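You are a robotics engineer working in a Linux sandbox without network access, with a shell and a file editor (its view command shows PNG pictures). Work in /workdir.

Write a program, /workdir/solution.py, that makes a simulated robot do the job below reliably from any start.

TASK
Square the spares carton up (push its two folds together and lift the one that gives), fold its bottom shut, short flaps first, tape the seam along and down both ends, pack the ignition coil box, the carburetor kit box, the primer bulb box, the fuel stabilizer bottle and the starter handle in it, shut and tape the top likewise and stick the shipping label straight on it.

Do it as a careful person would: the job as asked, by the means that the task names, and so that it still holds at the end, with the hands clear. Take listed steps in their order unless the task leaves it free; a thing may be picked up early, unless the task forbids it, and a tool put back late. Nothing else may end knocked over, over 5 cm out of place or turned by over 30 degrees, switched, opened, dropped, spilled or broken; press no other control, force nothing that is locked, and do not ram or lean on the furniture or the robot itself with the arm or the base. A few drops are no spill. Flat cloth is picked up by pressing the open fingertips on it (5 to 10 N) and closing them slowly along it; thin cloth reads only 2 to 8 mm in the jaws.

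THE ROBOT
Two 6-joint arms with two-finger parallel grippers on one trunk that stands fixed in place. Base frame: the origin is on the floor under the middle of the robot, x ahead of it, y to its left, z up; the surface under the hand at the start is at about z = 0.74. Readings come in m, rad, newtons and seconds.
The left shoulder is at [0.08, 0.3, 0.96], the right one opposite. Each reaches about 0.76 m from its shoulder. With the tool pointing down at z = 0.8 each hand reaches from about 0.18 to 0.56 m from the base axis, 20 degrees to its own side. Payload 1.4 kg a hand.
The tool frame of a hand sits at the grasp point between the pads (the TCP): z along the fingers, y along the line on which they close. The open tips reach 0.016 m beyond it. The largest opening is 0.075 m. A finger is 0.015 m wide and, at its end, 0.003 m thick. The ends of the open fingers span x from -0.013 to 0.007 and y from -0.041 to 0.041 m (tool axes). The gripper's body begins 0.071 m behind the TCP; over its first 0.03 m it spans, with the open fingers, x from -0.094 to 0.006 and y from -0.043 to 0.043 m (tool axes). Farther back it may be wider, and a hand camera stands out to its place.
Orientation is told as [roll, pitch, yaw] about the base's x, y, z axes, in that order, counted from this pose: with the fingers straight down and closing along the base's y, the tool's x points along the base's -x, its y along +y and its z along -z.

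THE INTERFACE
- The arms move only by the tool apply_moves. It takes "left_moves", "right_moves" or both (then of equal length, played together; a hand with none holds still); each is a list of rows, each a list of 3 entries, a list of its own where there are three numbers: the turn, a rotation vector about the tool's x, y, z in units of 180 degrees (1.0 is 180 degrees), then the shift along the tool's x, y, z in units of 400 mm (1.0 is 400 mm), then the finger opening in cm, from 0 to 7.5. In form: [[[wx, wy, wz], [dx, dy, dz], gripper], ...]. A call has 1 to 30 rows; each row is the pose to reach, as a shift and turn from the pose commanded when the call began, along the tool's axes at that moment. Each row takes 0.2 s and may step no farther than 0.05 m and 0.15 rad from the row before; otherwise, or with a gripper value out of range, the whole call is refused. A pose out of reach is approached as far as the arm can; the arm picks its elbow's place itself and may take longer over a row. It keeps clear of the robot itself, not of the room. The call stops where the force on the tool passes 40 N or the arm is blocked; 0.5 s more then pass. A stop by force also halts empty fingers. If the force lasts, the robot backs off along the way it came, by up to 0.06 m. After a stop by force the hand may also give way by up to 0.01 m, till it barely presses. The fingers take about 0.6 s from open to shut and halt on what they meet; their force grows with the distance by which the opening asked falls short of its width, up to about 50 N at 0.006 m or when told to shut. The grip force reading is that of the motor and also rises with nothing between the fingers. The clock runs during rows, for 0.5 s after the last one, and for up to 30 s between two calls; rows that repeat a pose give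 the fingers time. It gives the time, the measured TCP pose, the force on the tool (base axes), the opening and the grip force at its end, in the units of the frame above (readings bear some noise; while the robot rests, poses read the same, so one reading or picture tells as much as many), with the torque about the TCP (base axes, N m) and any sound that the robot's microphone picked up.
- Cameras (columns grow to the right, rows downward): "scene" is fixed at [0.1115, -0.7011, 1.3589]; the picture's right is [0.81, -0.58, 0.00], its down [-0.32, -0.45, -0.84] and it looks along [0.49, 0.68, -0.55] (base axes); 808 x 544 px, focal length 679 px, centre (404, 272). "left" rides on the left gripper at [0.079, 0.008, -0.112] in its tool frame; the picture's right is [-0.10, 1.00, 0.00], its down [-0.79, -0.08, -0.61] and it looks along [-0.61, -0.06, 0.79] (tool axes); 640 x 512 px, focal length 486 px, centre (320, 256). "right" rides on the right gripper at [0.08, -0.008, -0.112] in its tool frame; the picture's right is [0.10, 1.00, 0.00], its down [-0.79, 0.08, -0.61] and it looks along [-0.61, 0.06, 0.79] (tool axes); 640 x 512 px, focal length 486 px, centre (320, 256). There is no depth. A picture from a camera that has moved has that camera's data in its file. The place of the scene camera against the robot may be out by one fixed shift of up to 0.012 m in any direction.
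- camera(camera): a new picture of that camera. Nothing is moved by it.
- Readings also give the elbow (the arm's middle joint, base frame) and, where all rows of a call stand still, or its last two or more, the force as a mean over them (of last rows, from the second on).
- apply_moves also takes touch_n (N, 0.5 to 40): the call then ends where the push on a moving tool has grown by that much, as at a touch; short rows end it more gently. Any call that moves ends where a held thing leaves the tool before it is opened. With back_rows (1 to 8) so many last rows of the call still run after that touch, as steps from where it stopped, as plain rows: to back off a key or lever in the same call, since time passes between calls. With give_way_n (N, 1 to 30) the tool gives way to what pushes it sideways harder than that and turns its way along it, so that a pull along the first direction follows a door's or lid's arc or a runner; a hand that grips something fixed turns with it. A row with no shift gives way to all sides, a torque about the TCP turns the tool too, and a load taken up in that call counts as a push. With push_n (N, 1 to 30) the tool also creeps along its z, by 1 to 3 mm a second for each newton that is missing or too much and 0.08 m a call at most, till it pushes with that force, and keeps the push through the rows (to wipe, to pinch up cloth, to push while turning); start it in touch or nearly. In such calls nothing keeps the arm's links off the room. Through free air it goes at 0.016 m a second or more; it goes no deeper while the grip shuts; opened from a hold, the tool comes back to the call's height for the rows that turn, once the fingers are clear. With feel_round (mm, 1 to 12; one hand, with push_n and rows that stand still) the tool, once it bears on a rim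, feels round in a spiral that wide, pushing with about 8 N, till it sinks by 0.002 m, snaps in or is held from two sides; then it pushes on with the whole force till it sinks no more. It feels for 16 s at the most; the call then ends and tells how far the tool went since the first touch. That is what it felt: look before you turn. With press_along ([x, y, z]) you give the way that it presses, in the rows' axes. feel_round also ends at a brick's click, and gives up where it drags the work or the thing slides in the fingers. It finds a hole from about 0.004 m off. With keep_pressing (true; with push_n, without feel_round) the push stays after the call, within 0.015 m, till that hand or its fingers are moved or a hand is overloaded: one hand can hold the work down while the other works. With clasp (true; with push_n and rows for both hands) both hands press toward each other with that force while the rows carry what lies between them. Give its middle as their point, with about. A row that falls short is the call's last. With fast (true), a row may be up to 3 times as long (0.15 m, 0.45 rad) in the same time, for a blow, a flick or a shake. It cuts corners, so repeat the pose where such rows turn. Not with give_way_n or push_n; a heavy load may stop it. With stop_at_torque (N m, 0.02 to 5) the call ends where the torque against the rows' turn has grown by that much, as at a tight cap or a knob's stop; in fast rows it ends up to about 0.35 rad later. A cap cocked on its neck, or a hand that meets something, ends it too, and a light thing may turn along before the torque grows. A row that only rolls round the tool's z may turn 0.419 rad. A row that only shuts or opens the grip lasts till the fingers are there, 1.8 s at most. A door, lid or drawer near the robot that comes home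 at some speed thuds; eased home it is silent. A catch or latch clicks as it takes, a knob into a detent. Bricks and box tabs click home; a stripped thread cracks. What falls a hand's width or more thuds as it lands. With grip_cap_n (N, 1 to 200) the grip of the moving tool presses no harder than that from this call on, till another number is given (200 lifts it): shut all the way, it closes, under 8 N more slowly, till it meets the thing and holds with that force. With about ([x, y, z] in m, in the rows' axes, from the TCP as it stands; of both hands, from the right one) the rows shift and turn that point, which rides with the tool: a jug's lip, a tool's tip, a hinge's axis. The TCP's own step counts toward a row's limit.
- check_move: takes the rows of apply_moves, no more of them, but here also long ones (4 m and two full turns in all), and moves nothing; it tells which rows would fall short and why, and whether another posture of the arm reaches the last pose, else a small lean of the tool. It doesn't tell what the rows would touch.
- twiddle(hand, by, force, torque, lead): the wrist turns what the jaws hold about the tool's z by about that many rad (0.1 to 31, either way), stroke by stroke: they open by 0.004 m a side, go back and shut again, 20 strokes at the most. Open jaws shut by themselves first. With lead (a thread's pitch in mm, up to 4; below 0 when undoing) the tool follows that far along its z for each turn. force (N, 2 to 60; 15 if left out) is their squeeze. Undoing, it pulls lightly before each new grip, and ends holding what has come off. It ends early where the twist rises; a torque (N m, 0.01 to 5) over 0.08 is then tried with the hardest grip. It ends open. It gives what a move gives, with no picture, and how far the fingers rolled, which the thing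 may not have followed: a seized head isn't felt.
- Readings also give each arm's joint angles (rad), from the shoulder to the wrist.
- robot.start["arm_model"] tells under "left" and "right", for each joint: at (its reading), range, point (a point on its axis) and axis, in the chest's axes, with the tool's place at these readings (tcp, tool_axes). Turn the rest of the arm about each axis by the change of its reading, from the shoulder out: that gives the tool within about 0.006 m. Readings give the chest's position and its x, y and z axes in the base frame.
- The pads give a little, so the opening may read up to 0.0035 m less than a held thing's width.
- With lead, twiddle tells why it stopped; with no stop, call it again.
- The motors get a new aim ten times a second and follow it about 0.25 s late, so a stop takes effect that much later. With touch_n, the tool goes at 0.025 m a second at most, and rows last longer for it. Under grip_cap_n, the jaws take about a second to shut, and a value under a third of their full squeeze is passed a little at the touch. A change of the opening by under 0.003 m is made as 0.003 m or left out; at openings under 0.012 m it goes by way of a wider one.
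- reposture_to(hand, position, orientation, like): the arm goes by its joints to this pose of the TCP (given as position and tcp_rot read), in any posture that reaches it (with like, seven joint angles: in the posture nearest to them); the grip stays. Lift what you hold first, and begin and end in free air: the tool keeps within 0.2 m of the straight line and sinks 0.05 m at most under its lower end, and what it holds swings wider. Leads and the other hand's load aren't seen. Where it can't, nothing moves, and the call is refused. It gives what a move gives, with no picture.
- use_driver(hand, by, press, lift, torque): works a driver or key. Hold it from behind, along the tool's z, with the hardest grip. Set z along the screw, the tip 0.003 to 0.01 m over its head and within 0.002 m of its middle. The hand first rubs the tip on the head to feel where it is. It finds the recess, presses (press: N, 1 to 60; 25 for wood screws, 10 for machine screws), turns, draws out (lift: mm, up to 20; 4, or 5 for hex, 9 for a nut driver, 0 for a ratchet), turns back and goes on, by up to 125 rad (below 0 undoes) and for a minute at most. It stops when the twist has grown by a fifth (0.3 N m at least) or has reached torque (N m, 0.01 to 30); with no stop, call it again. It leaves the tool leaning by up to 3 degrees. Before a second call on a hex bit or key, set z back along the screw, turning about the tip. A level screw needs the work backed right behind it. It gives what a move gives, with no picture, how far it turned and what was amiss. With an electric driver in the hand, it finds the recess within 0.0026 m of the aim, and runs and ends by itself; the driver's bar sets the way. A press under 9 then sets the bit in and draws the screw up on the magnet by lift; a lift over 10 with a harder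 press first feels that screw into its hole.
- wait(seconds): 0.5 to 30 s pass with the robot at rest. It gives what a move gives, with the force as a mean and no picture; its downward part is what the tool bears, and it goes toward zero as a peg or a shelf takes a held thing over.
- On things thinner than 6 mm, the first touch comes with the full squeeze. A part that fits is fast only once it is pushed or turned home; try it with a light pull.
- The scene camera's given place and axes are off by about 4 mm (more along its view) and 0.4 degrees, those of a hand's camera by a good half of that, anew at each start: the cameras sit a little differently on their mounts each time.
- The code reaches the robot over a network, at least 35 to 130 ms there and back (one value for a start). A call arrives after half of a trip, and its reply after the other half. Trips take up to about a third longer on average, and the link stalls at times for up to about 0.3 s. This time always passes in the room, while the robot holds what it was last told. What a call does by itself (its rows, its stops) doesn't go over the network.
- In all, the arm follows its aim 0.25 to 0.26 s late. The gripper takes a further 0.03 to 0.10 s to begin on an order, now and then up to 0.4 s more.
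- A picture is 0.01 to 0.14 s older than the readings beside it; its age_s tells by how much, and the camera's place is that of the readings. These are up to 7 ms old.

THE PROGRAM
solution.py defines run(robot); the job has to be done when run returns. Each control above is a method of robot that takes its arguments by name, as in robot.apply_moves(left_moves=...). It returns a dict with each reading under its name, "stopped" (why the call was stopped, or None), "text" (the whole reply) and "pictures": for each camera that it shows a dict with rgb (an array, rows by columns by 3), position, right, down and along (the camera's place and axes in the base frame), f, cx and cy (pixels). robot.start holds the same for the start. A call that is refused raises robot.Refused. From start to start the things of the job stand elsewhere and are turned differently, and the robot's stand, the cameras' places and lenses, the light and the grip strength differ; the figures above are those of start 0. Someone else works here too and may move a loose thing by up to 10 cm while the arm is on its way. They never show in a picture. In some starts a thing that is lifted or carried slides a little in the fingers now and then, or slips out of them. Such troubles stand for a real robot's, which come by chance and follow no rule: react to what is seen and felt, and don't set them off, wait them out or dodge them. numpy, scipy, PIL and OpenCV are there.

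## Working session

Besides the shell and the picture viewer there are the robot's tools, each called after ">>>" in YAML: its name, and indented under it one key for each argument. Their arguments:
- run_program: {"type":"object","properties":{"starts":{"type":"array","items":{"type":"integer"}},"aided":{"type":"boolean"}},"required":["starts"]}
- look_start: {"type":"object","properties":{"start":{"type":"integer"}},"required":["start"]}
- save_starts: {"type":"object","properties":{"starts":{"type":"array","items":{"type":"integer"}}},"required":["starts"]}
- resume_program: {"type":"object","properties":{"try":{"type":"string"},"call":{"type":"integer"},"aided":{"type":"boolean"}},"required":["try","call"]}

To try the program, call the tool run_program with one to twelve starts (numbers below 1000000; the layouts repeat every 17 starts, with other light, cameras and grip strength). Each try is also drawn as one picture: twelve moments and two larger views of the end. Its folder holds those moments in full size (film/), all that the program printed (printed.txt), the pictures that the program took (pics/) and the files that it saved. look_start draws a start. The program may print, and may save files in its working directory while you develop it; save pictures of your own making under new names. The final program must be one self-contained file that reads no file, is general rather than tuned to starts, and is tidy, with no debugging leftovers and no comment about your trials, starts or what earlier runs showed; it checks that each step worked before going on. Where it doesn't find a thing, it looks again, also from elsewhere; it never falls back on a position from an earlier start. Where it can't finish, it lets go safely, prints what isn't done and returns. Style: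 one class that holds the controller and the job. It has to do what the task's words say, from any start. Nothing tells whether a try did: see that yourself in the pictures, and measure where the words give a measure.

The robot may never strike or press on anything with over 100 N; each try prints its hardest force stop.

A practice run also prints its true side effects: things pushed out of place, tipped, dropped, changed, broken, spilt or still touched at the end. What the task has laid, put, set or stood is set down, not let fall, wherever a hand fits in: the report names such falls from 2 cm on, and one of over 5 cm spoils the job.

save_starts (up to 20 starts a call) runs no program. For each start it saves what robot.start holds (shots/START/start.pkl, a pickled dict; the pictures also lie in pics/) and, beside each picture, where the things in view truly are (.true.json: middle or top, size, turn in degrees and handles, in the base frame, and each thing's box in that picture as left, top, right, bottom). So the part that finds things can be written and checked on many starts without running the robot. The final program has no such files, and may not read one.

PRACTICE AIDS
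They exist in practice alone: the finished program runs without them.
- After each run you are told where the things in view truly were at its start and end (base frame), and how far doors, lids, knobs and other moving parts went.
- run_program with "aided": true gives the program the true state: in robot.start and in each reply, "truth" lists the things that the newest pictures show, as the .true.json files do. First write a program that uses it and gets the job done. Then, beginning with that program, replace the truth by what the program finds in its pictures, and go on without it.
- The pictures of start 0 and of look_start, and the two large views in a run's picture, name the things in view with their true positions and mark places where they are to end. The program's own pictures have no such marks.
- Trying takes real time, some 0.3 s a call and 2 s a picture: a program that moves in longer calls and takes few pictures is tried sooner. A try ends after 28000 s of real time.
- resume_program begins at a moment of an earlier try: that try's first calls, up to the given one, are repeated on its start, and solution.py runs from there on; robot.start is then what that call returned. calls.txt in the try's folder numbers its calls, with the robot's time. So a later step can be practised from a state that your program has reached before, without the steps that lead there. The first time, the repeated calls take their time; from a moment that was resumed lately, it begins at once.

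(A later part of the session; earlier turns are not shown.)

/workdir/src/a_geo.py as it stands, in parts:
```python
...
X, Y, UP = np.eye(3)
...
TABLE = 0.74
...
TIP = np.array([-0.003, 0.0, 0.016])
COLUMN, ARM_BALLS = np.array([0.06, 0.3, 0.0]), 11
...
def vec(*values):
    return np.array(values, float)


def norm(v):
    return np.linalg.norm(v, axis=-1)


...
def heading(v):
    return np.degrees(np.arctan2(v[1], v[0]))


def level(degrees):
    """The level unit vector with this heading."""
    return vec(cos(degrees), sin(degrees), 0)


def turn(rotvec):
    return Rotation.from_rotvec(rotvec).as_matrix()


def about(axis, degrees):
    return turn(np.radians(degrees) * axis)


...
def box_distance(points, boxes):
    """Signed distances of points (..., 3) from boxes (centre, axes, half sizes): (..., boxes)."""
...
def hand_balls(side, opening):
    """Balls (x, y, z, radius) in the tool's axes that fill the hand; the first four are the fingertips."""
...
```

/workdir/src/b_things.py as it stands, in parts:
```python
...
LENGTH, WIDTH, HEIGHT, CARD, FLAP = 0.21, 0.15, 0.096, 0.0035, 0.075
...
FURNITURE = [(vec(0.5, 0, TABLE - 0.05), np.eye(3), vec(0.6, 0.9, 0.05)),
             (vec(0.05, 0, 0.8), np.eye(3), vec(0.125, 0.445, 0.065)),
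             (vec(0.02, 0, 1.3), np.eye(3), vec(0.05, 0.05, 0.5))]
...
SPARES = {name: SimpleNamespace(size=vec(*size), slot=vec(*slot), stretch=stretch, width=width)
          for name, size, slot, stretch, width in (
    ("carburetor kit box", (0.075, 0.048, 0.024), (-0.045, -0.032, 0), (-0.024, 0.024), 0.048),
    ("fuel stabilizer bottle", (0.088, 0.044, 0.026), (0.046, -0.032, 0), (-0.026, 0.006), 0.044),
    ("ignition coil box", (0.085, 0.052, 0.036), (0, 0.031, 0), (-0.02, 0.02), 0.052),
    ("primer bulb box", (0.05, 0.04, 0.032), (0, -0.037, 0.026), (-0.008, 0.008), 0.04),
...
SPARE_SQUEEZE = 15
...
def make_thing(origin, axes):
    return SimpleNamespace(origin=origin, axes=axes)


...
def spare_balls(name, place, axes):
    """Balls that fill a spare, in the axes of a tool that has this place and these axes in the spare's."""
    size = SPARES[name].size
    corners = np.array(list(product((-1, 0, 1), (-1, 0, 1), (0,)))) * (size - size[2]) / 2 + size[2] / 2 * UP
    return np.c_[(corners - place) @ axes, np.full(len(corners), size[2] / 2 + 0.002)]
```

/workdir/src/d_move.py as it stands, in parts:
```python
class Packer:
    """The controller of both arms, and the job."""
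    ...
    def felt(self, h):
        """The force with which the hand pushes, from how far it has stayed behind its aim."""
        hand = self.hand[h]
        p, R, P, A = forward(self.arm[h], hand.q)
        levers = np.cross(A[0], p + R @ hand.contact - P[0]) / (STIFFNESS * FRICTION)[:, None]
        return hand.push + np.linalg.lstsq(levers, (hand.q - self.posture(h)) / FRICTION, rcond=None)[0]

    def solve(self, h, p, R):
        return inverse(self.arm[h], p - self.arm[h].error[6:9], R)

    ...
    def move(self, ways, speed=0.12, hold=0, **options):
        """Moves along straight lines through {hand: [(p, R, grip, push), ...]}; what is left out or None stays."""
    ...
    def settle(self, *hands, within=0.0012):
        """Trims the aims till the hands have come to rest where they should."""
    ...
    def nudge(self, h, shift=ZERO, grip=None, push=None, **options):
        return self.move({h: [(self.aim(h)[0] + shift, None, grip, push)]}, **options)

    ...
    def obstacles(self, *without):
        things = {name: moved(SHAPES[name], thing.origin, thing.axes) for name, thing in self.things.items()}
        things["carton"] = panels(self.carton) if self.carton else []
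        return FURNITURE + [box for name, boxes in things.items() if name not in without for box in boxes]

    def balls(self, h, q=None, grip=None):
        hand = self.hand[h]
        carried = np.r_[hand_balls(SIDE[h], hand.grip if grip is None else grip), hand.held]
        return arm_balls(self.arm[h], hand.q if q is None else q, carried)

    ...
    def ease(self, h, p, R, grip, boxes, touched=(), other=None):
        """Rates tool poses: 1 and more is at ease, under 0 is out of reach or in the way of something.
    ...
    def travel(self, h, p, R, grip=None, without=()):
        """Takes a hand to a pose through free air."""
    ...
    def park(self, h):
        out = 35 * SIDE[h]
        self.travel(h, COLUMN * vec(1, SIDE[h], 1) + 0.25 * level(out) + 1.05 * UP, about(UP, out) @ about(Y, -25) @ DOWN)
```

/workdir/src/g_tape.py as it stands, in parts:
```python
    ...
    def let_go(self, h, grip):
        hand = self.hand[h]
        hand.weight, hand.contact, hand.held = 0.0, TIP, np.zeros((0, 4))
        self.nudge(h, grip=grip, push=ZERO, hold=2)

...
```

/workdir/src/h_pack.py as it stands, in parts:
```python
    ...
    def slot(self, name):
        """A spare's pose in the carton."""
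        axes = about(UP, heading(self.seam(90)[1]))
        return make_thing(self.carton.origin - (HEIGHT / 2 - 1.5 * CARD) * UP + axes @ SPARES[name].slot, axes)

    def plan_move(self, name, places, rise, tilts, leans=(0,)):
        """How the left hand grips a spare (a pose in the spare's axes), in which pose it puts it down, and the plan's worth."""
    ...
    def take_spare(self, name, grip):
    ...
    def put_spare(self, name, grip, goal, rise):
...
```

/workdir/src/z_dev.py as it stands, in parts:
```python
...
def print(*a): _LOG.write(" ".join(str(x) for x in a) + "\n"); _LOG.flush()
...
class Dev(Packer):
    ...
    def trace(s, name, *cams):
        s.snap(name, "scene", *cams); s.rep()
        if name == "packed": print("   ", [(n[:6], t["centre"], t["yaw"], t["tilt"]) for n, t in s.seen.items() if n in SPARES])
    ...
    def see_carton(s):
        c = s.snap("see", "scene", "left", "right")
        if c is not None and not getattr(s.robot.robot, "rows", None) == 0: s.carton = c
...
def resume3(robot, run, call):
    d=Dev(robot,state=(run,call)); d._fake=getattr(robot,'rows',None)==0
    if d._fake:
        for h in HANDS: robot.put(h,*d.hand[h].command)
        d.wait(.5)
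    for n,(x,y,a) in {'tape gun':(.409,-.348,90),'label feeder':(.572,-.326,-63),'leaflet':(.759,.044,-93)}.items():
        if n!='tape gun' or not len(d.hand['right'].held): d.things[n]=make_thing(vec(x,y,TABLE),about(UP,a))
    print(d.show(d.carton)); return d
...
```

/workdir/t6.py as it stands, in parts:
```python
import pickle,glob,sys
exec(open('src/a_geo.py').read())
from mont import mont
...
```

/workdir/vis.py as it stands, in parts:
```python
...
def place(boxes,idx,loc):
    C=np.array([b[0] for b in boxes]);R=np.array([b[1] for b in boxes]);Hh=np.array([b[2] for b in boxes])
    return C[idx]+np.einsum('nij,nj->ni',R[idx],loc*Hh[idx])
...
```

```bash
cd /workdir && cat src/g_tape.py src/h_pack.py
```

```text
    # ------------------------------------------------------------ taping

    def gun_grip(self, gun):
        return gun.origin + gun.axes @ GUN_GRIP, gun.axes @ GUN_GRIP_TURN

    def take_gun(self):
        hand, (p, R) = self.hand["right"], self.gun_grip(self.things["tape gun"])
        self.travel("right", p + 0.07 * UP, R, 5.0)
        self.move({"right": [(p + 0.02 * UP,), (p,)]}, speed=0.06, hold=1)
        self.settle("right")
        self.nudge("right", grip=0, hold=4)
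        self.gun_home = self.things.pop("tape gun")
        hand.weight, hand.middle = GUN_WEIGHT, (GUN_MIDDLE - GUN_GRIP) @ GUN_GRIP_TURN
        hand.contact, hand.held = (ROLLER - GUN_GRIP) @ GUN_GRIP_TURN, gun_balls()
        self.nudge("right", 0.01 * UP, speed=0.03)
        if not self.nudge("right", 0.09 * UP, speed=0.08):
            raise RuntimeError("the gun slipped")

    def let_go(self, h, grip):
        hand = self.hand[h]
        hand.weight, hand.contact, hand.held = 0.0, TIP, np.zeros((0, 4))
        self.nudge(h, grip=grip, push=ZERO, hold=2)

    def put_gun(self):
        p, R = self.gun_grip(self.gun_home)
        self.travel("right", p + 0.06 * UP, R)
        self.settle("right", within=0.003)
        self.move({"right": [(p + 0.004 * UP,)]}, speed=0.05)
        self.hand["right"].weight = 0.0
        self.move({"right": [(p,)]}, speed=0.03, hold=1)
        self.let_go("right", 5.0)
        self.nudge("right", 0.08 * UP)
        self.things["tape gun"] = self.gun_home

    def seam(self, toward=150):
        """The middle of the carton's upper face, and the direction along it."""
        along = level(heading(self.carton.axes[:, 0]))
        return self.carton.origin + (HEIGHT + CARD) / 2 * UP, along * np.sign(along @ level(toward))

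    def hold_flaps(self, end, force=15.0):
        """The left hand's open fingers lay both long flaps down, near the end at which the tape will arrive."""
        top, along = self.seam()
        R = frame(-along * sin(38) - UP * cos(38), along)
        way = [(touching(top + 0.068 * along + (0.056 * cos(a) + gap) * UP, UP, R), R, min(7.5, 200 * (0.076 - 0.056 * sin(a))),
                -UP * push) for a, gap, push in [(35, 0.035, 0), (35, 0.005, 0)] + [(a, 0, (a - 40) / 5) for a in range(45, 91, 9)]]
        self.travel("left", *way[0][:3])
        self.move({"left": way[1:] + [(None, None, None, -force * UP)]}, speed=0.04, hold=2)
        flaps = self.carton.flaps.copy()
        flaps[end] = 90
        self.carton = altered(self.carton, flaps=flaps)

    def tape_way(self, legs=0.055):
        """The roller's way up one end, along the seam and down the other: runs from the middle, places, normals."""
        top, along = self.seam()
        half, chamfer, way = LENGTH / 2 + CARD, 0.006, []
        for s in (-1, 1):
            corner, part = top + s * (half - chamfer) * along - chamfer * UP, []
            for a in (0, 30, 60, 90):
                normal = UP * cos(a) + s * along * sin(a)
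                part.append((s * (half - chamfer + 0.02 * np.radians(a)), corner + (chamfer + ROLLER_RADIUS) * normal, normal))
            part.append((part[-1][0] + s * (legs - chamfer), part[-1][1] - (legs - chamfer) * UP, normal))
            way += part[::s]
        runs, places, normals = (np.array(part) for part in zip(*way))
        fine = np.arange(runs[0], runs[-1], 0.001)
        places, normals = (np.stack([np.interp(fine, runs, part) for part in v.T], 1) for v in (places, normals))
        return fine, places, unit(normals)

    def tape(self, end):
        """Rolls the tape on from end to end and cuts it, while the left hand holds the flaps and the carton."""
        self.take_gun()
        self.hold_flaps(end)
        self.trace("held")
        (top, along), (runs, places, normals) = self.seam(), self.tape_way()
        across, shift = np.cross(UP, along), np.zeros(3)
        leans = [-0.14, -0.1, -0.02, 0.1, 0.135], [5, 0, -5, -45, -52]
        forces = np.interp(np.abs(runs), [0.085, 0.097, 0.135, 0.148], [5.5, 3, 3, 5.5])

        def at(k, gap=0.0, force=1.0, ahead=0.0, drag=0.0, lean=None):
            onward = np.cross(across, normals[k])
            lean = np.interp(runs[k] + ahead, *leans) if lean is None else lean
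            p, R = gun_pose(places[k] + shift + gap * normals[k] + ahead * onward, along, lean)
            return p, R, 0, drag * onward - force * forces[k] * normals[k]

        def backed(way, **options):
            down = self.hand["left"].push[2] * UP
            return self.move({"right": way, "left": [(None, None, None, down - 0.7 * w[3] * vec(1, 1, 0)) for w in way]}, **options)

        def roll(goal):
            before, urge = -9, 0.0
            for _ in range(20):
                off = self.point("right") - places - shift
                k = np.argmin(norm(off - np.outer(off @ across, across)))
                pull = self.felt("right") @ np.cross(across, normals[k])
                print(f"   #{self.n} run {runs[k]:.3f} n {off[k] @ normals[k] * 1e3:.1f} side {(off[k] + shift) @ across * 1e3:.1f} Fn {-self.felt('right') @ normals[k]:.1f} drag {pull:.1f} w {self.reading['right_width']}")
                if runs[k] > goal - 0.005:
                    return
                before, urge = k, (urge + 1) * (k < before + 4)
                shift[:] -= 0.3 * across * ((off[k] + shift) @ across)
                if forces[k] > 5:
                    shift[:] += 0.7 * normals[k] * np.clip(off[k] @ normals[k], -0.005, 0.005)
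                step = min(np.clip(-0.13 - runs[k] if runs[k] < -0.1 else 0.1 - runs[k], 0.011, 0.03), goal - runs[k])
                backed([at(k, ahead=step * f / 3, drag=1 + min(urge, 6)) for f in (1, 2, 3)], speed=0.05)
            raise RuntimeError("the tape gun doesn't roll on")

        self.travel("right", *at(0, 0.025)[:3])
        self.settle("right", within=0.002)
        backed([at(0, 0.008, 0), at(0)], speed=0.03, hold=3)
        shift += along * np.clip((self.point("right") - places[0]) @ along, -0.015, 0.015)
        self.trace("touch")
        roll(-0.02)
        self.trace("half")
        self.hold_aside([self.balls("right", self.solve("right", *at(k)[:2])[0]) for k in np.searchsorted(runs, [-0.02, 0.03, 0.08, 0.12, 0.17])])
        roll(runs[-1])
        for lean in range(-45, -24, 5):
            backed([at(-1, lean=lean)], speed=0.05)
            if "snap" in self.reading["text"]:
                break
        else:
            raise RuntimeError("the tape wasn't cut")
        backed([at(-1, 0, 0, lean=lean), at(-1, 0.03, 0, lean=lean)], speed=0.04)
        self.move({"left": [(None, None, None, ZERO), (self.aim("left")[0] + 0.03 * UP,)]}, speed=0.06)
        self.put_gun()

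    def hold_aside(self, gun_ways):
        """The left hand leaves the seam, which the tape holds by now, and presses on the carton beside it."""
        (top, along), (p, R) = self.seam(), self.aim("left")
        side, boxes = np.cross(along, UP), self.obstacles("carton")
        self.move({"left": [(p, R, None, ZERO), (p + 0.012 * UP,), (p + 0.012 * UP + 0.04 * side - 0.04 * R[:, 2],)]}, speed=0.06)
        spots = touching(top + 0.055 * side - 0.03 * along, UP, self.turns)
        k, _ = self.best("left", [(spots + rise * UP, self.turns, boxes, panels(self.carton), other)
                                  for rise, other in [(0.03, gun_ways[0])] + [(0, other) for other in gun_ways]],
                         0.5 * (1 + self.turns[:, 2, 2]))
        if k is None:
            raise RuntimeError("the left hand can't hold the carton beside the seam")
        self.travel("left", spots[k] + 0.03 * UP, self.turns[k], 0)
        self.move({"left": [(spots[k],), (None, None, None, -12 * UP)]}, speed=0.05)

    # ------------------------------------------------------------ packing

    def slot(self, name):
        """A spare's pose in the carton."""
        axes = about(UP, heading(self.seam(90)[1]))
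        return make_thing(self.carton.origin - (HEIGHT / 2 - 1.5 * CARD) * UP + axes @ SPARES[name].slot, axes)

    def plan_move(self, name, places, rise, tilts, leans=(0,)):
        """How the left hand grips a spare (a pose in the spare's axes), in which pose it puts it down, and the plan's worth."""
        thing, spare = self.things[name], SPARES[name]
        grid = list(product(places, (0, 180), (0, 180), tilts, np.unique(np.linspace(*spare.stretch, 5)), leans))
        grips, goals = [], []
        for place, way, end, tilt, ahead, lean in grid:
            R = about(UP, way) @ about(Y, -tilt) @ np.diag([1.0, -1.0, -1.0])
            grips.append((ahead * X + max(0.005, spare.size[2] - 0.019) * UP - R @ TIP, R))
            goals.append((place.origin + spare.size[1] / 2 * sin(abs(lean)) * UP, place.axes @ about(X, lean) @ about(UP, end)))
        (g, G), (o, A) = ([np.array(part) for part in zip(*poses)] for poses in (grips, goals))
        boxes, table = self.obstacles(name)[1:], FURNITURE[:1]
        take, put = (thing.origin + g @ thing.axes.T, thing.axes @ G), (o + np.einsum("nij,nj->ni", A, g), A @ G)
        stages = [(p + up * UP, R, boxes, table) for (p, R), ups in ((put, (0, rise / 3, rise)), (take, (0, 0.06))) for up in ups]
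        costs = np.array([8 * abs(ahead - np.mean(spare.stretch)) + abs(lean) / 100 + abs(tilt) / 300 for *_, tilt, ahead, lean in grid])
        k, worth = self.best("left", stages, costs, 100 * spare.width + 0.5)
        print("   move plan", name, None if k is None else grid[k][1:], worth)
        return (None, None, worth) if k is None else ((g[k], G[k]), make_thing(o[k], A[k]), worth)

    def take_spare(self, name, grip):
        hand, thing, spare = self.hand["left"], self.things[name], SPARES[name]
        p, R = thing.origin + thing.axes @ grip[0], thing.axes @ grip[1]
        self.travel("left", p + 0.06 * UP, R, min(7.5, 100 * spare.width + 2.2))
        self.move({"left": [(p + 0.022 * UP,)]}, speed=0.08)
        self.settle("left", within=0.002)
        self.move({"left": [(p,)]}, speed=0.04)
        self.nudge("left", grip=0, hold=5, grip_cap_n=SPARE_SQUEEZE)
        print("   grip", self.reading["left_width"], self.reading["left_grasp_force"])
        del self.things[name]
        hand.held, hand.weight, hand.middle = spare_balls(name, *grip), 0.7, (spare.size[2] / 2 * UP - grip[0]) @ grip[1]
        ok = self.nudge("left", 0.05 * UP, speed=0.06); print("   weight", self.felt("left").round(1)); return ok

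    def put_spare(self, name, grip, goal, rise):
        p, R = goal.origin + goal.axes @ grip[0], goal.axes @ grip[1]
        self.travel("left", p + rise * UP, R)
        self.settle("left", within=0.002)
        self.move({"left": [(p + 0.02 * UP,)]}, speed=0.08)
        self.settle("left", within=0.002)
        self.move({"left": [(p, R, None, -1.0 * UP)]}, speed=0.03, hold=1)
        self.trace("put", "left")
        self.let_go("left", 100 * SPARES[name].width + 0.9)
        self.move({"left": [(p + 0.03 * UP,)]}, speed=0.05)
        self.move({"left": [(p + rise * UP,)]})
        self.things[name] = make_thing(goal.origin, about(UP, heading(goal.axes[:, 0])))

    def pack(self):
        self.park("right")
        for name, spare in SPARES.items():
            slot, rise = self.slot(name), HEIGHT + 0.03 - spare.slot[2]
            grip, goal, _ = self.plan_move(name, [slot], rise, range(-25, 21, 5), np.sign(spare.slot[1]) * vec(0, 5, 10, 14))
            self.take_spare(name, grip)
            self.put_spare(name, grip, goal, rise)
            self.trace("packed", "left"); print("     slot", slot.origin)
            self.see_carton()

    # ------------------------------------------------------------ the label

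    def take_label(self):
        feeder = self.things["label feeder"]
        inward = feeder.axes[:, 1]
        grid = list(product((28, 35, 42), (1, -1)))
        R = np.array([frame(inward * cos(tilt) - UP * sin(tilt), flip * np.cross(UP, inward)) for tilt, flip in grid])
        p = feeder.origin + feeder.axes @ LABEL_END + PINCH * inward - R @ TIP
        away = 0.09 * (0.6 * UP - 0.8 * inward)
        k, _ = self.best("right", [(p + shift, R, self.obstacles()) for shift in (ZERO, -0.035 * inward, away)],
                         np.array([tilt / 30 for tilt, _ in grid]), 3.0)
        if k is None:
            raise RuntimeError("the label is out of reach")
        self.travel("right", p[k] - 0.035 * inward, R[k], 3.0)
        self.settle("right")
        self.move({"right": [(p[k],)]}, speed=0.04)
        self.nudge("right", grip=0, hold=4)
        self.nudge("right", away, speed=0.05)
        self.nudge("right", 0.05 * UP)
        return grid[k]

    def lay_label(self, tilt, flip):
        """Lands the label's free end, lowers it taut, and lets go while the left hand holds it down."""
        top, along = self.seam(90)
        R, free = frame(along * cos(tilt) - UP * sin(tilt), flip * np.cross(UP, along)), LABEL[1] - PINCH
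        self.hand["right"].held = np.array([[x, -flip * 0.25 * z, z, 0.015] for x in (-0.025, 0.025) for z in (0.04, 0.07, 0.1)])

        def at(angle, rise=0.0):
            return top + LABEL[1] / 2 * along + 0.99 * free * (UP * sin(angle) - along * cos(angle)) + rise * UP - R @ TIP, R

        self.park("left")
        self.travel("right", *at(tilt + 14, 0.03))
        self.settle("right")
        self.move({"right": [at(angle) for angle in np.linspace(tilt + 14, 5, 6)]}, speed=0.04)
        self.hand["right"].held = np.zeros((0, 4))
        spots, boxes = touching(top, UP, self.turns), self.obstacles("carton")
        k, _ = self.best("left", [(spots + x * along + z * UP, self.turns, boxes, panels(self.carton), other)
                                  for x, z, other in ((0.035, 0, self.balls("right")), (0.035, 0.03, self.balls("right")), (-0.05, 0, None))],
                         1 + self.turns[:, :, 2] @ unit(UP + 0.5 * along))
        self.travel("left", spots[k] + 0.035 * along + 0.03 * UP, self.turns[k], 0)
        self.move({"left": [(spots[k] + 0.035 * along,), (None, None, None, -6 * UP)]}, speed=0.05)
        self.nudge("right", grip=1.0, hold=2)
        self.nudge("right", -0.04 * along, speed=0.04)
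        self.nudge("right", 0.05 * (UP - along))
        self.park("right")
        way = [(None, None, None, ZERO), (self.aim("left")[0] + 0.008 * UP,)]
        for i, x in enumerate(np.linspace(0.047, -0.047, 6)):
            for y in (-0.025, 0, 0.025)[::1 - 2 * (i % 2)]:
                p = spots[k] + x * along + y * np.cross(UP, along)
                way += [(p + 0.008 * UP,), (p, None, None, -2.4 * UP), (p, None, None, -4.8 * UP), (p,), (p, None, None, -2.4 * UP), (p + 0.008 * UP, None, None, ZERO)]
        self.move({"left": way}, speed=0.14)
        self.nudge("left", 0.04 * UP)
```

```bash
cd /workdir && cat src/z_dev.py e28.py fk.py lg.sh b2.sh m.sh
```

```text
import pickle, os, time as _time
np.set_printoptions(precision=4, suppress=True, linewidth=220)
_LOG = open("log.txt", "w") if os.getcwd() != "/workdir" else __import__("sys").stdout
def print(*a): _LOG.write(" ".join(str(x) for x in a) + "\n"); _LOG.flush()
WN = ["front", "right", "back", "left"]
class Spy:
    def __init__(s, robot, dev): s.robot, s.dev, s.start, s.Refused = robot, dev, robot.start, robot.Refused
    def __getattr__(s, name):
        def call(**kw):
            r = getattr(s.robot, name)(**kw); s.dev.n += 1; s.dev.upd(r)
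            if r.get("stopped") or "out of reach" in r.get("text", ""): print("  STOP", s.dev.n, [l for l in r["text"].split("\n") if not l.startswith(("t:", "left_", "right_", "chest", "right joints", "left joints"))])
            elif name != "camera":
                x = [l for l in r["text"].split("\n") if not l.startswith(("t:", "left_", "right_", "chest", "right joints", "left joints", "stops so far"))]
                if any(x): print("  TEXT", s.dev.n, x)
            return r
        return call
class Dev(Packer):
    def __init__(s, robot, state=None, cal=None):
        s.n = 0; s.k = 0; s.T = {}; s.upd(robot.start)
        start = robot.start
        if "arm_model" not in start: start["arm_model"] = pickle.load(open("/workdir/shots/3/start.pkl", "rb"))["arm_model"]
        super().__init__(Spy(robot, s))
        if state:
            f = open(f"/workdir/runs/{state[0]}/states.pkl", "rb"); got = None
            try:
                while True:
                    n, b = pickle.load(f)
                    if n <= state[1]: got = b
            except EOFError: pass
            s.__dict__.update(pickle.loads(got)); s.n = state[1]
        if cal:
            c = pickle.load(open(f"/workdir/v/cal{cal}.pkl", "rb"))
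            for h in HANDS: s.arm[h].error = np.r_[c[h][:6], c[h][12:], c[h][6:12]]; s.resync(h)
    def upd(s, r):
        if r.get("truth"): s.seen = {t["name"]: t for t in r["truth"]}; s.T.update(s.seen)
    def mark(s, name):
        s.wait(0.5); print("MARK", name, "call", s.n, "t", s.reading["t"]); s.save()
    def save(s):
        import io
        s.__dict__.setdefault("_states", {})[s.n] = pickle.dumps({k: v for k, v in s.__dict__.items() if k not in ("robot", "reading", "turns", "_states") and not k.startswith("_")})
        with open("states.pkl", "ab") as f: pickle.dump((s.n, s._states.pop(s.n)), f)
    def play(s, rows, **kw):
        s.save(); ok = super().play(rows, **kw); s.save(); return ok
    def true_carton(s, T=None):
        T = s.seen if T is None else T
        c = altered(s.carton) if s.carton else make_carton(ZERO, np.eye(3)); c.flaps = c.flaps.copy(); names = {"spares carton": 0}
        for i, w in enumerate(WN):
            if i: names[f"spares carton {w} wall"] = i
            for e, en in enumerate(("bottom", "top")):
                n = f"spares carton {w} {en} flap"; names[n] = 4 + 4 * e + i
                if n in T: c.flaps[e, i] = T[n]["now"]
            if i and f"spares carton {w} wall" in T: a = T[f"spares carton {w} wall"]["now"]; c.skew = 180 - a if i == 2 else a
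        c0 = altered(c, origin=ZERO, axes=np.eye(3)); P = panels(c0); A, B = [], []
        for n, k in names.items():
            if n in T:
                A.append(P[k][0]); B.append(T[n]["centre"])
                if k >= 4: A.append(flap_frame(c0, k // 4 - 1, k % 4, 0)[0]); B.append(T[n]["pivot"])
        if len(A) < 4: return None
        A, B = np.array(A), np.array(B); R = Rotation.align_vectors(B - B.mean(0), A - A.mean(0))[0].as_matrix()
        c.axes, c.origin = R, B.mean(0) - R @ A.mean(0); c.seen = [k for n, k in names.items() if n in T]
        return c
    def show(s, c):
        if c is None: return "unseen"
        z = c.axes[:, 2]; f = lambda e: " ".join("%d" % c.flaps[e, i] if 4 + 4 * e + i in getattr(c, "seen", range(12)) else "?" for i in range(4))
        return f"at {c.origin.round(3)} x {heading(c.axes[:, 0]):.1f} z {z.round(2)} skew {c.skew:.0f} bot [{f(0)}] top [{f(1)}]"
    def rep(s, *hands):
        for h in hands or HANDS:
            (p, R), (a, Ra) = s.pose(h), s.aim(h)
            print(f"  #{s.n} t={s.reading['t']} {h[0]} pt", s.point(h).round(3), "e", (1e3 * (s.point(h) - a - Ra @ s.hand[h].contact)).round(1), "deg", np.degrees(rotvec_of(R @ Ra.T)).round(1), "F", s.reading[h + "_ft_force"], "w", s.reading[h + "_width"], s.reading[h + "_grasp_force"], "cmd", (1e3 * (s.commanded(h)[0] - s.hand[h].command[0])).round(0), np.degrees(rotvec_of(s.commanded(h)[1] @ s.hand[h].command[1].T)).round(1))
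    def snap(s, name, *cams):
        s.k += 1; T = {}
        for c in cams or ("scene",):
            p = s.robot.camera(camera=c)["pictures"][c]; T.update(s.seen)
            cv2.imwrite(f"s{s.k:02d}_{name}_{c}.jpg", np.ascontiguousarray(p["rgb"][:, :, ::-1]), [1, 93])
        c = s.true_carton(T); print("==", name, f"#{s.n}", s.show(c)); return c
    def true_things(s):
        s.things = {}
        for n, t in s.T.items():
            n = n.replace("red ", "")
            if n in SHAPES: s.things[n] = make_thing(vec(*t["centre"][:2], TABLE if n not in SPARES else t["foot_top_z"][0]), about(UP, t["yaw"] + 90 * ('handle' in n)))
        s.things.setdefault("leaflet", make_thing(vec(.72, 0, TABLE), about(UP, -90)))
    def trace(s, name, *cams):
        s.snap(name, "scene", *cams); s.rep()
        if name == "packed": print("   ", [(n[:6], t["centre"], t["yaw"], t["tilt"]) for n, t in s.seen.items() if n in SPARES])
    def sweep(s,works,goal):
        ok=super().sweep(works,goal)
        if getattr(s,'_fake',0):
            s.move({w.hand:[w.at(goal)] for w in works})
            for w in works: w.angle=goal
        return ok or getattr(s,'_fake',0)
    def probe(s):
        if getattr(s,'verbose',0): s.snap('p'); print('     e',[((1e3*(s.point(h)-s.aim(h)[0]-s.aim(h)[1]@s.hand[h].contact)).round(0), s.felt(h).round(1)) for h in HANDS])
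    def see_carton(s):
        c = s.snap("see", "scene", "left", "right")
        if c is not None and not getattr(s.robot.robot, "rows", None) == 0: s.carton = c
    def look_at(d, h, target, az, el, dist, grip=None):
        eye = target + dist * (level(az) * cos(el) + UP * sin(el)); look = unit(target - eye); s = SIDE[h]
        C = frame(vec(-.61, -.06 * s, .79), vec(-.1 * s, 1, 0)) @ about(X, -12)
        R = np.array([frame(look, about(look, a) @ np.cross(look, UP + .01 * X)) @ C.T for a in range(0, 360, 10)]); P = eye - R @ vec(.079, .008 * s, -.112)
        k, w = d.best(h, [(P, R, d.obstacles(), (), d.balls(OTHER[h]))], np.zeros(len(R)))
        if k is None: print("no view", h, az, el); return False
        d.travel(h, P[k], R[k], grip); return True
def resume3(robot, run, call):
    d=Dev(robot,state=(run,call)); d._fake=getattr(robot,'rows',None)==0
    if d._fake:
        for h in HANDS: robot.put(h,*d.hand[h].command)
        d.wait(.5)
    for n,(x,y,a) in {'tape gun':(.409,-.348,90),'label feeder':(.572,-.326,-63),'leaflet':(.759,.044,-93)}.items():
        if n!='tape gun' or not len(d.hand['right'].held): d.things[n]=make_thing(vec(x,y,TABLE),about(UP,a))
    print(d.show(d.carton)); return d
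def fresh3(robot):
    d=Dev(robot,cal=3); d.true_things(); d._fake=getattr(robot,'rows',None)==0
    for n,(x,y,a) in {'tape gun':(.409,-.348,90),'label feeder':(.572,-.326,-63),'leaflet':(.759,.044,-93)}.items():
        d.things[n]=make_thing(vec(x,y,TABLE),about(UP,a))
    t=d.T['spares carton']; A=about(UP,t['yaw'])@np.array([[1.,0,0],[0,0,1],[0,-1,0]])
    d.carton=make_carton(vec(*t['centre'][:2],TABLE+CARD+WIDTH/2),A,2.)
    for rise in ((.0045,15),(.007,18),(.002,20)):
        d.square(*rise); d.see_carton()
        if d.carton.skew>70 or d._fake: break
    if d._fake: d.carton.skew=88
    d.mark('square'); return d
def run(robot):
    d=resume3(robot,'061_start3',205)
    for n in SPARES: print(n,d.things[n].origin,heading(d.things[n].axes[:,0]))
    d.things['starter handle'].axes=about(UP,-3)
    d.things['ignition coil box'].origin=d.things['ignition coil box'].origin
    d.pack(); d.mark('packed')
    d.fold(TOP,SHORT); d.see_carton(); d.crease(TOP,145); d.see_carton(); d.mark('short')
    d.place=vec(.42,-.02,0); d.stand(TOP,150); d.mark('turned')
    d.fold(TOP,LONG); d.see_carton(); d.mark('long')
    if d._fake: return
    d.tape(TOP); d.see_carton(); d.mark('taped')
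"""python fk.py START : runs solution.py on the kinematic stand-in"""
import sys,runpy,time,os,fake,lay
os.chdir('/workdir'); st=int(sys.argv[1]); T=list(lay.truth(st).values()); os.makedirs('tmp/f',exist_ok=True); os.chdir('tmp/f')
G=runpy.run_path('/workdir/solution.py'); t=time.time()
try: G['run'](fake.Fake(G,st,truth=T))
finally: print(open('log.txt').read()[-int(sys.argv[2]) if len(sys.argv)>2 else -6000:]); print('cpu',round(time.time()-t,1))
#!/bin/bash
# ./lg.sh [exclude-regex] : compact log of the last run
d=$(ls -d runs/* | sort | tail -1); grep -v "  #.*pt${1:+\\|$1}" $d/log.txt | sed 's/array//g;s/np.float64//g;s/  */ /g' | cut -c1-${2:-140}
#!/bin/bash
cat src/[a-y]_*.py src/z_dev.py "$@" > solution.py; python3 -m py_compile solution.py
#!/bin/bash
d=$(ls -d runs/* | sort | tail -1); python3 -c "import cv2,numpy;cv2.imwrite('v/a.png',numpy.zeros((8,8,3),'u1'))"; python3 mont.py v/a.png $1 $2 $d/${3:-s}*${4}.jpg 2>/dev/null; echo $d
```

```bash
cd /workdir && cat > e30.py <<'EOF'
def run(robot):
    d=resume3(robot,'061_start3',205)
    for n in SPARES: print(n,d.things[n].origin,heading(d.things[n].axes[:,0]))
    d.things['starter handle'].axes=about(UP,-3)
    d.park('right')
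    name='carburetor kit box'; spare=SPARES[name]; slot=d.slot(name); print(slot.origin,heading(slot.axes[:,0]), d.carton.flaps)
    boxes=d.obstacles(name)[1:]
    print(len(boxes))
    for way in (0,180):
      for tilt in (-25,-15,0,15):
        for lean in (-10,0,10):
            R=about(UP,way)@about(Y,-tilt)@np.diag([1.,-1,-1]); g=0.012*X+0.005*UP-R@TIP
            A=slot.axes@about(X,lean); p=slot.origin+A@g+.004*UP; 
            q,m=d.solve('left',p,A@R); b=d.balls('left',q,5.3)
            D=box_distance(b[0][0],boxes)-b[1][:,None]; i,j=np.unravel_index(D.argmin(),D.shape)
            print(way,tilt,lean,'m %.2f'%m[0],'gap %.4f'%D.min(),'ball',i,np.r_[hand_balls(1,5.3),np.zeros((11,4))][i],'box',j-(len(boxes)-12), 'ease %.2f'%d.ease('left',p[None],(A@R)[None],5.3,boxes,FURNITURE[:1])[0])
EOF
./b2.sh e30.py && python3 fk.py 3 5000
```

```text
at [0.389 0.001 0.79 ] x -90.2 z [0. 0. 1.] skew 89 bot [90 89 ? 89] top [1 -44 0 -44]
carburetor kit box [0.275 0.443 0.74 ] 23.000000000000004
fuel stabilizer bottle [0.397 0.355 0.74 ] -61.0
ignition coil box [0.568 0.298 0.74 ] -24.0
primer bulb box [0.443 0.494 0.74 ] -74.0
starter handle [0.289 0.322 0.74 ] -92.99999999999999
[ 0.4207 -0.0437  0.7473] 89.75704724519187 [[ 90.2  89.9  90.3  89.9]
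 [  1.2 -44.9  -0.  -44.5]]
25
0 -25 -10 m 1.22 gap -0.0169 ball 56 [ 0.087  0.008 -0.123  0.021] box 11 ease -1.13
0 -25 0 m 0.97 gap -0.0167 ball 56 [ 0.087  0.008 -0.123  0.021] box 11 ease -1.11
0 -25 10 m 0.70 gap -0.0198 ball 52 [-0.044  0.    -0.15   0.034] box 8 ease -1.32
0 -15 -10 m 1.01 gap 0.0042 ball 1 [ 0.     -0.028   0.0135  0.0025] box 5 ease 0.61
0 -15 0 m 0.75 gap -0.0057 ball 35 [-0.075   0.0375 -0.062   0.011 ] box 8 ease -0.38
0 -15 10 m 0.45 gap -0.0181 ball 52 [-0.044  0.    -0.15   0.034] box 8 ease -1.21
0 0 -10 m 0.64 gap -0.0096 ball 34 [-0.075  -0.0375 -0.062   0.011 ] box 1 ease -0.64
0 0 0 m 0.32 gap -0.0110 ball 35 [-0.075   0.0375 -0.062   0.011 ] box 1 ease -0.73
0 0 10 m -0.42 gap -0.0175 ball 67 [0. 0. 0. 0.] box 8 ease -3.68
0 15 -10 m -0.14 gap -0.0140 ball 67 [0. 0. 0. 0.] box 9 ease -1.36
0 15 0 m -0.77 gap -0.0174 ball 42 [-0.079 -0.029 -0.086  0.017] box 1 ease -6.59
0 15 10 m -1.46 gap -0.0169 ball 67 [0. 0. 0. 0.] box 8 ease -12.33
180 -25 -10 m -0.44 gap -0.0028 ball 54 [ 0.035  0.006 -0.125  0.009] box 9 ease -3.85
180 -25 0 m -0.36 gap -0.0253 ball 67 [0. 0. 0. 0.] box 8 ease -3.14
180 -25 10 m -0.91 gap -0.0391 ball 67 [0. 0. 0. 0.] box 8 ease -7.71
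180 -15 -10 m -0.34 gap -0.0095 ball 56 [ 0.087  0.008 -0.123  0.021] box 9 ease -3.04
180 -15 0 m -0.28 gap -0.0181 ball 67 [0. 0. 0. 0.] box 8 ease -2.50
180 -15 10 m -0.21 gap -0.0187 ball 42 [-0.079 -0.029 -0.086  0.017] box 8 ease -1.91
180 0 -10 m -0.22 gap 0.0041 ball 3 [0.     0.028  0.0135 0.0025] box 5 ease -2.04
180 0 0 m -0.19 gap -0.0127 ball 67 [0. 0. 0. 0.] box 8 ease -1.71
180 0 10 m -0.14 gap -0.0204 ball 52 [-0.044  0.    -0.15   0.034] box 8 ease -1.30
180 15 -10 m -0.14 gap -0.0020 ball 67 [0. 0. 0. 0.] box 8 ease -1.30
180 15 0 m -0.12 gap -0.0214 ball 67 [0. 0. 0. 0.] box 8 ease -1.16
180 15 10 m -0.09 gap -0.0192 ball 52 [-0.044  0.    -0.15   0.034] box 8 ease -0.91

cpu 0.1
```

```bash
cd /workdir && cat > e30.py <<'EOF'
def run(robot):
    d=resume3(robot,'061_start3',205)
    d.things['starter handle'].axes=about(UP,-3)
    d.park('right')
    def best(h,stages,costs,grip=0):
        R=np.array([d.ease(h,p,R,grip,*a) for p,R,*a in stages])
        print('per stage ok',(R>0).sum(1),'put all',(R[:3].min(0)>0).sum(),R[:3].min(0).max(),'take all',(R[3:].min(0)>0).sum(), R[3:].min(0).max(),'all',R.min(0).max())
        return Packer.best(d,h,stages,costs,grip)
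    d.best=best
    for name,spare in SPARES.items():
        slot, rise = d.slot(name), HEIGHT + 0.03 - spare.slot[2]
        grip, goal, _ = d.plan_move(name, [slot], rise, range(-25, 21, 5), np.sign(spare.slot[1]) * vec(0, 5, 10, 14))
        d.things[name]=slot
EOF
./b2.sh e30.py && python3 fk.py 3 5000
```

```text
at [0.389 0.001 0.79 ] x -90.2 z [0. 0. 1.] skew 89 bot [90 89 ? 89] top [1 -44 0 -44]
per stage ok [ 62 180 210 192 400] put all 62 0.9316215186748283 take all 192 2.8924772433740555 all -0.13333906812086974
   move plan carburetor kit box None -inf
per stage ok [ 59 262 423 784 784] put all 58 1.0678276705104004 take all 784 3.9859974771702085 all 1.0678276705104004
   move plan fuel stabilizer bottle (0, 0, 0, np.float64(-0.026), np.float64(-14.0)) 0.7998276705104004
per stage ok [ 96 198 216 192 168] put all 54 0.3816465147227519 take all 168 4.8585850977366976 all 0.38164651472266936
   move plan ignition coil box (180, 180, -10, np.float64(0.0), np.float64(10.0)) 0.23103320277436531
per stage ok [208 224 264 800 800] put all 158 0.9623732938929437 take all 800 4.5814481475373166 all 0.9623732938929437
   move plan primer bulb box (180, 180, -5, np.float64(0.0), np.float64(-14.0)) 0.8056859555779099
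per stage ok [52 58 46 40 64] put all 34 1.3601774160160944 take all 40 2.5875833490854325 all 0.19572554255849658
   move plan starter handle (180, 180, 0, np.float64(-0.01), np.float64(5.0)) 0.14572554255849657

cpu 1.1
```

```bash
cd /workdir && python3 - <<'EOF'
s=open('src/h_pack.py').read()
old=s[s.index('    def plan_move'):s.index('    def take_spare')]
new='''    def plan_move(self, name, thing, goal, rise, leans=(0,)):
        """How the left hand takes a spare from one pose to another: its grip in the spare's axes, and how it lands."""
        spare, tip = SPARES[name], np.diag([1.0, -1.0, -1.0])
        way, end, tilt, ahead, lean, pitch = np.array(list(product(
            (0, 180), (0, 180), (-40, -30, -20, -15, -10, -5, 0, 10, 20, 30, 40), np.unique(np.linspace(*spare.stretch, 5)),
            leans, (0, 7, -7)))).T
        G = about(UP, way) @ about(Y, -tilt) @ tip
        g = np.outer(ahead, X) + max(0.005, spare.size[2] - 0.019) * UP - G @ TIP
        A = goal.axes @ about(X, lean) @ about(Y, pitch) @ about(UP, end)
        o = goal.origin + np.outer(np.abs(A[:, 2, :2]) @ spare.size[:2] / 2, UP)
        boxes, table = self.obstacles(name)[1:], FURNITURE[:1]
        take, put = (thing.origin + g @ thing.axes.T, thing.axes @ G), (o + np.einsum("nij,nj->ni", A, g), A @ G)
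        stages = [(p + up * UP, R, boxes, table) for (p, R), ups in ((put, (0, rise / 3, rise)), (take, (0, 0.06))) for up in ups]
        costs = 8 * abs(ahead - np.mean(spare.stretch)) + abs(lean) / 100 + abs(tilt) / 300 + abs(pitch) / 50
        k, worth = self.best("left", stages, costs, 100 * spare.width + 0.5)
        print("   move plan", name, None if k is None else (way[k], end[k], tilt[k], ahead[k], lean[k], pitch[k]), worth)
        return SimpleNamespace(name=name, worth=worth, rise=rise, grip=k is not None and (g[k], G[k]),
                               goal=k is not None and make_thing(o[k], A[k]))

'''
s=s.replace(old,new)
old=s[s.index('            grip, goal, _ = self.plan_move'):s.index('            self.trace("packed"')]
new='''            plan = self.plan_move(name, self.things[name], slot, rise, np.sign(spare.slot[1]) * vec(0, 5, 10, 14))
            self.take_spare(name, plan.grip)
            self.put_spare(name, plan.grip, plan.goal, rise)
'''
s=s.replace(old,new)
open('src/h_pack.py','w').write(s)
s=open('src/a_geo.py').read()
s=s.replace("return turn(np.radians(degrees) * axis)","return turn(np.multiply.outer(np.radians(degrees), axis))")
open('src/a_geo.py','w').write(s)
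EOF
./b2.sh e28.py && python3 fk.py 3 9000 | grep -v "  #.*pt\|sweep\|^==\|slot\|\[(" | cut -c1-200
```

```text
at [0.389 0.001 0.79 ] x -90.2 z [0. 0. 1.] skew 89 bot [90 89 ? 89] top [1 -44 0 -44]
carburetor kit box [0.275 0.443 0.74 ] 23.000000000000004
fuel stabilizer bottle [0.397 0.355 0.74 ] -61.0
ignition coil box [0.568 0.298 0.74 ] -24.0
primer bulb box [0.443 0.494 0.74 ] -74.0
starter handle [0.289 0.322 0.74 ] -92.99999999999999
   move plan carburetor kit box None -inf

cpu 0.2Traceback (most recent call last):
  File "/workdir/fk.py", line 5, in <module>
    try: G['run'](fake.Fake(G,st,truth=T))
         ~~~~~~~~^^^^^^^^^^^^^^^^^^^^^^^^^
  File "/workdir/solution.py", line 1287, in run
    d.pack(); d.mark('packed')
    ~~~~~~^^
  File "/workdir/solution.py", line 1102, in pack
    self.take_spare(name, plan.grip)
    ~~~~~~~~~~~~~~~^^^^^^^^^^^^^^^^^
  File "/workdir/solution.py", line 1073, in take_spare
    p, R = thing.origin + thing.axes @ grip[0], thing.axes @ grip[1]
                                       ~~~~^^^
TypeError: 'bool' object is not subscriptable
```

```bash
cd /workdir && python3 - <<'EOF'
s=open('src/h_pack.py').read()
old=s[s.index('    def take_spare'):s.index('    # ------------------------------------------------------------ the label')]
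new='''    def plan_stowing(self, name, thing):
        across, height = SPARES[name].slot[1:]
        return self.plan_move(name, thing, self.slot(name), HEIGHT + 0.03 - height, np.sign(across) * vec(0, 5, 10, 14))

    def plan_staging(self, name):
        """A move to a free place on the table that is handy for the left hand and out of the carton's way."""
        thing, boxes = self.things[name], self.obstacles(name)[1:]
        spots = [make_thing(COLUMN + TABLE * UP + reach * level(bearing), about(UP, bearing + twist))
                 for reach, bearing, twist in product((0.3, 0.36, 0.42), range(-10, 50, 10), (0, 40, -40))]
        spots = [spot for spot in spots if box_distance(spot.origin, boxes).min() > 0.07 and self.out_of_the_way(spot)]
        for spot in sorted(spots, key=lambda spot: norm(spot.origin - thing.origin))[:20]:
            plan = self.plan_move(name, thing, spot, 0.05)
            if plan.worth > 0.1:
                return plan
        return None

    def out_of_the_way(self, thing):
        return thing.origin[1] - self.place[1] > 0.27

    def take_spare(self, plan):
        hand, thing, spare = self.hand["left"], self.things[plan.name], SPARES[plan.name]
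        p, R = thing.origin + thing.axes @ plan.grip[0], thing.axes @ plan.grip[1]
        self.travel("left", p + 0.06 * UP, R, min(7.5, 100 * spare.width + 2.2))
        self.move({"left": [(p + 0.022 * UP,)]}, speed=0.08)
        self.settle("left", within=0.002)
        self.move({"left": [(p,)]}, speed=0.04)
        self.nudge("left", grip=0, hold=5, grip_cap_n=SPARE_SQUEEZE)
        print("   grip", self.reading["left_width"], self.reading["left_grasp_force"])
        del self.things[plan.name]
        hand.held, hand.weight = spare_balls(plan.name, *plan.grip), 0.7
        hand.middle = (spare.size[2] / 2 * UP - plan.grip[0]) @ plan.grip[1]
        ok = self.nudge("left", 0.05 * UP, speed=0.06); print("   weight", self.felt("left").round(1)); return ok

    def put_spare(self, plan):
        goal = plan.goal
        p, R = goal.origin + goal.axes @ plan.grip[0], goal.axes @ plan.grip[1]
        self.travel("left", p + plan.rise * UP, R)
        self.settle("left", within=0.002)
        self.move({"left": [(p + 0.02 * UP,)]}, speed=0.08)
        self.settle("left", within=0.002)
        self.move({"left": [(p, R, None, -1.0 * UP)]}, speed=0.03, hold=1)
        self.trace("put", "left")
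        self.let_go("left", 100 * SPARES[plan.name].width + 0.9)
        self.move({"left": [(p + 0.03 * UP,)]}, speed=0.05)
        self.move({"left": [(p + plan.rise * UP,)]})
        self.things[plan.name] = make_thing(goal.origin - np.abs(goal.axes[2, :2]) @ SPARES[plan.name].size[:2] / 2 * UP,
                                            about(UP, heading(goal.axes[:, 0])))

    def pack(self):
        self.park("right")
        for name in SPARES:
            for _ in range(3):
                plan = self.plan_stowing(name, self.things[name])
                direct = plan.worth > 0
                plan = plan if direct else self.plan_staging(name)
                self.take_spare(plan)
                self.put_spare(plan)
                self.trace("packed", "left"); print("     slot", self.things[name].origin)
                if direct:
                    break
            self.see_carton()

'''
s=s.replace(old,new)
open('src/h_pack.py','w').write(s)
s=open('e28.py').read()
s=s.replace("    d.pack()","    d.place=vec(.39,0,0); d.pack()")
open('e28.py','w').write(s)
EOF
./b2.sh e28.py && python3 fk.py 3 19000 | grep -v "  #.*pt\|sweep\|^==\|slot\|\[(" | sed 's/np.int64//g;s/np.float64//g' | cut -c1-200
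```

```text
at [0.389 0.001 0.79 ] x -90.2 z [0. 0. 1.] skew 89 bot [90 89 ? 89] top [1 -44 0 -44]
carburetor kit box [0.275 0.443 0.74 ] 23.000000000000004
fuel stabilizer bottle [0.397 0.355 0.74 ] -61.0
ignition coil box [0.568 0.298 0.74 ] -24.0
primer bulb box [0.443 0.494 0.74 ] -74.0
starter handle [0.289 0.322 0.74 ] -92.99999999999999
   move plan carburetor kit box None -inf
   move plan carburetor kit box ((180.0), (0.0), (10.0), (0.0), (0.0), (0.0)) 1.2666666666666666
   grip 0.0751 0.0
   weight [-1.  -0.3 -5.7]
   move plan carburetor kit box ((180.0), (180.0), (0.0), (-0.024), (-14.0), (7.0)) 0.3956802863372105
   grip 0.0751 0.0
   weight [-0.2 -0.1 -6. ]
   move plan fuel stabilizer bottle ((0.0), (0.0), (0.0), (-0.026), (-14.0), (0.0)) 0.7998276705104004
   grip 0.0751 0.0
   weight [ 1.  -0.6 -5.3]
   move plan ignition coil box ((180.0), (180.0), (-15.0), (0.0), (10.0), (-7.0)) 0.4029214849327154
   grip 0.0751 0.0
   weight [ 1.  -0.1 -3.8]
   move plan primer bulb box ((0.0), (0.0), (-5.0), (0.0), (-14.0), (0.0)) 0.8056859555779099
   grip 0.0751 0.0
   weight [ 0.7 -0.1 -4.2]
   move plan starter handle ((180.0), (180.0), (10.0), (-0.01), (5.0), (7.0)) 0.25975205096966336
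   grip 0.0751 0.0
   weight [-1.3  0.2 -6.4]
MARK packed call 331 t 144.5
   plans [[0.86, 0.8]]
   plans [[0.64, 0.61]]
MARK short call 363 t 184.3
    clasp [-1. -0. -0.] {'right': (210, 64, -1), 'left': (192, 52, 1)} 0.51
   carry plan 0 150 0.5124166911422547
MARK turned call 372 t 197.1
   plans [[0.82, 0.91]]
MARK long call 387 t 218.2

cpu 8.8
```

>>> resume_program:
  try: "061_start3"
  call: 205
  aided: true

```text
start 3: the program crashed; ended at 702 s after 235 calls; force stops 0; side effects: spares gun is still touched; picture: runs/062_start3/film.png
truly, at the start (base frame, m): spares carton middle [0.357, 0.124, 0.742], turned -76.0 degrees; ignition coil box middle [0.568, 0.298, 0.758], turned -24.0 degrees; spares carton inside top [0.316, 0.114, 0.818], turned -76.0 degrees; carburetor kit box middle [0.275, 0.443, 0.752], turned 23.0 degrees; primer bulb box middle [0.443, 0.494, 0.756], turned -74.0 degrees; fuel stabilizer bottle middle [0.397, 0.355, 0.753], turned -61.0 degrees; starter handle middle [0.289, 0.322, 0.75], turned -93.0 degrees; shipping label middle [0.549, -0.338, 0.815], turned -63.0 degrees; spares carton back bottom flap middle [0.308, -0.042, 0.751], turned to 0.0 degrees (shut 90.0, open 0.0); spares carton right bottom flap middle [0.319, -0.071, 0.744], turned to -0.0 degrees (shut 90.0, open 0.0); spares carton front bottom flap middle [0.273, 0.103, 0.742], turned to 0.0 degrees (shut 90.0, open 0.0); spares carton back wall middle [0.392, -0.022, 0.751], turned to 178.0 degrees (shut 90.0, open 0.0); spares carton left bottom flap middle [0.27, 0.134, 0.748], turned to 0.0 degrees (shut 90.0, open 0.0); spares carton right wall middle [0.399, -0.052, 0.744], turned to 2.0 degrees (shut 90.0, open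 0.0); spares carton left wall middle [0.35, 0.153, 0.748], turned to 2.0 degrees (shut 90.0, open 0.0); spares carton back top flap middle [0.476, -0.002, 0.751], turned to 0.0 degrees (shut 90.0, open 0.0)
truly, at the end (base frame, m): spares carton middle [0.451, 0.044, 0.79], turned -30.0 degrees; shipping label middle [0.549, -0.338, 0.815], turned -63.0 degrees; spares carton front top flap middle [0.431, 0.011, 0.838], turned to 90.3 degrees (shut 90.0, open 0.0); red tape gun middle [0.237, 0.09, 0.925], turned -29.0 degrees; spares carton right top flap middle [0.472, -0.057, 0.834], turned to 90.0 degrees (shut 90.0, open 0.0); spares carton back top flap middle [0.395, -0.057, 0.838], turned to 90.3 degrees (shut 90.0, open 0.0); spares carton left top flap middle [0.354, 0.012, 0.834], turned to 90.0 degrees (shut 90.0, open 0.0); spares carton right wall middle [0.505, -0.076, 0.79], turned to 89.1 degrees (shut 90.0, open 0.0); spares carton back wall middle [0.375, -0.09, 0.79], turned to 90.9 degrees (shut 90.0, open 0.0); spares carton left wall middle [0.32, 0.031, 0.79], turned to 89.1 degrees (shut 90.0, open 0.0); leaflet middle [0.759, 0.044, 0.873], turned -93.0 degrees; label feeder middle [0.572, -0.326, 0.777], turned -63.0 degrees
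truly, parts that move: spares carton back bottom flap turns from 90 (shut) to 0 (open) degrees: 0 at the start, 0 to 90.3 on the way, 90.2 at the end; spares carton right bottom flap turns from 90 (shut) to 0 (open) degrees: -0 at the start, -0 to 90.1 on the way, 89.7 at the end; spares carton front bottom flap turns from 90 (shut) to 0 (open) degrees: 0 at the start, 0 to 90.3 on the way, 90.2 at the end; spares carton back wall turns from 90 (shut) to 0 (open) degrees: 178 at the start, 90.9 to 178 on the way, 90.9 at the end; spares carton left bottom flap turns from 90 (shut) to 0 (open) degrees: 0 at the start, 0 to 90 on the way, 89.7 at the end; spares carton right wall turns from 90 (shut) to 0 (open) degrees: 2 at the start, 2 to 89.1 on the way, 89.1 at the end; spares carton left wall turns from 90 (shut) to 0 (open) degrees: 2 at the start, 2 to 89.1 on the way, 89.1 at the end; spares carton back top flap turns from 90 (shut) to 0 (open) degrees: 0 at the start, -0.1 to 90.3 on the way, 90.3 at the end
Traceback (most recent call last):
  File "solution.py", line 1318, in run
    d.tape(TOP); d.see_carton(); d.mark('taped')
    ~~~~~~^^^^^
  File "solution.py", line 1029, in tape
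    self.put_gun()
    ~~~~~~~~~~~~^^
  File "solution.py", line 933, in put_gun
    self.travel("right", p + 0.06 * UP, R)
    ~~~~~~~~~~~^^^^^^^^^^^^^^^^^^^^^^^^^^^
  File "solution.py", line 618, in travel
    raise RuntimeError(f"the {h} hand found no free way")
RuntimeError: the right hand found no free way
```

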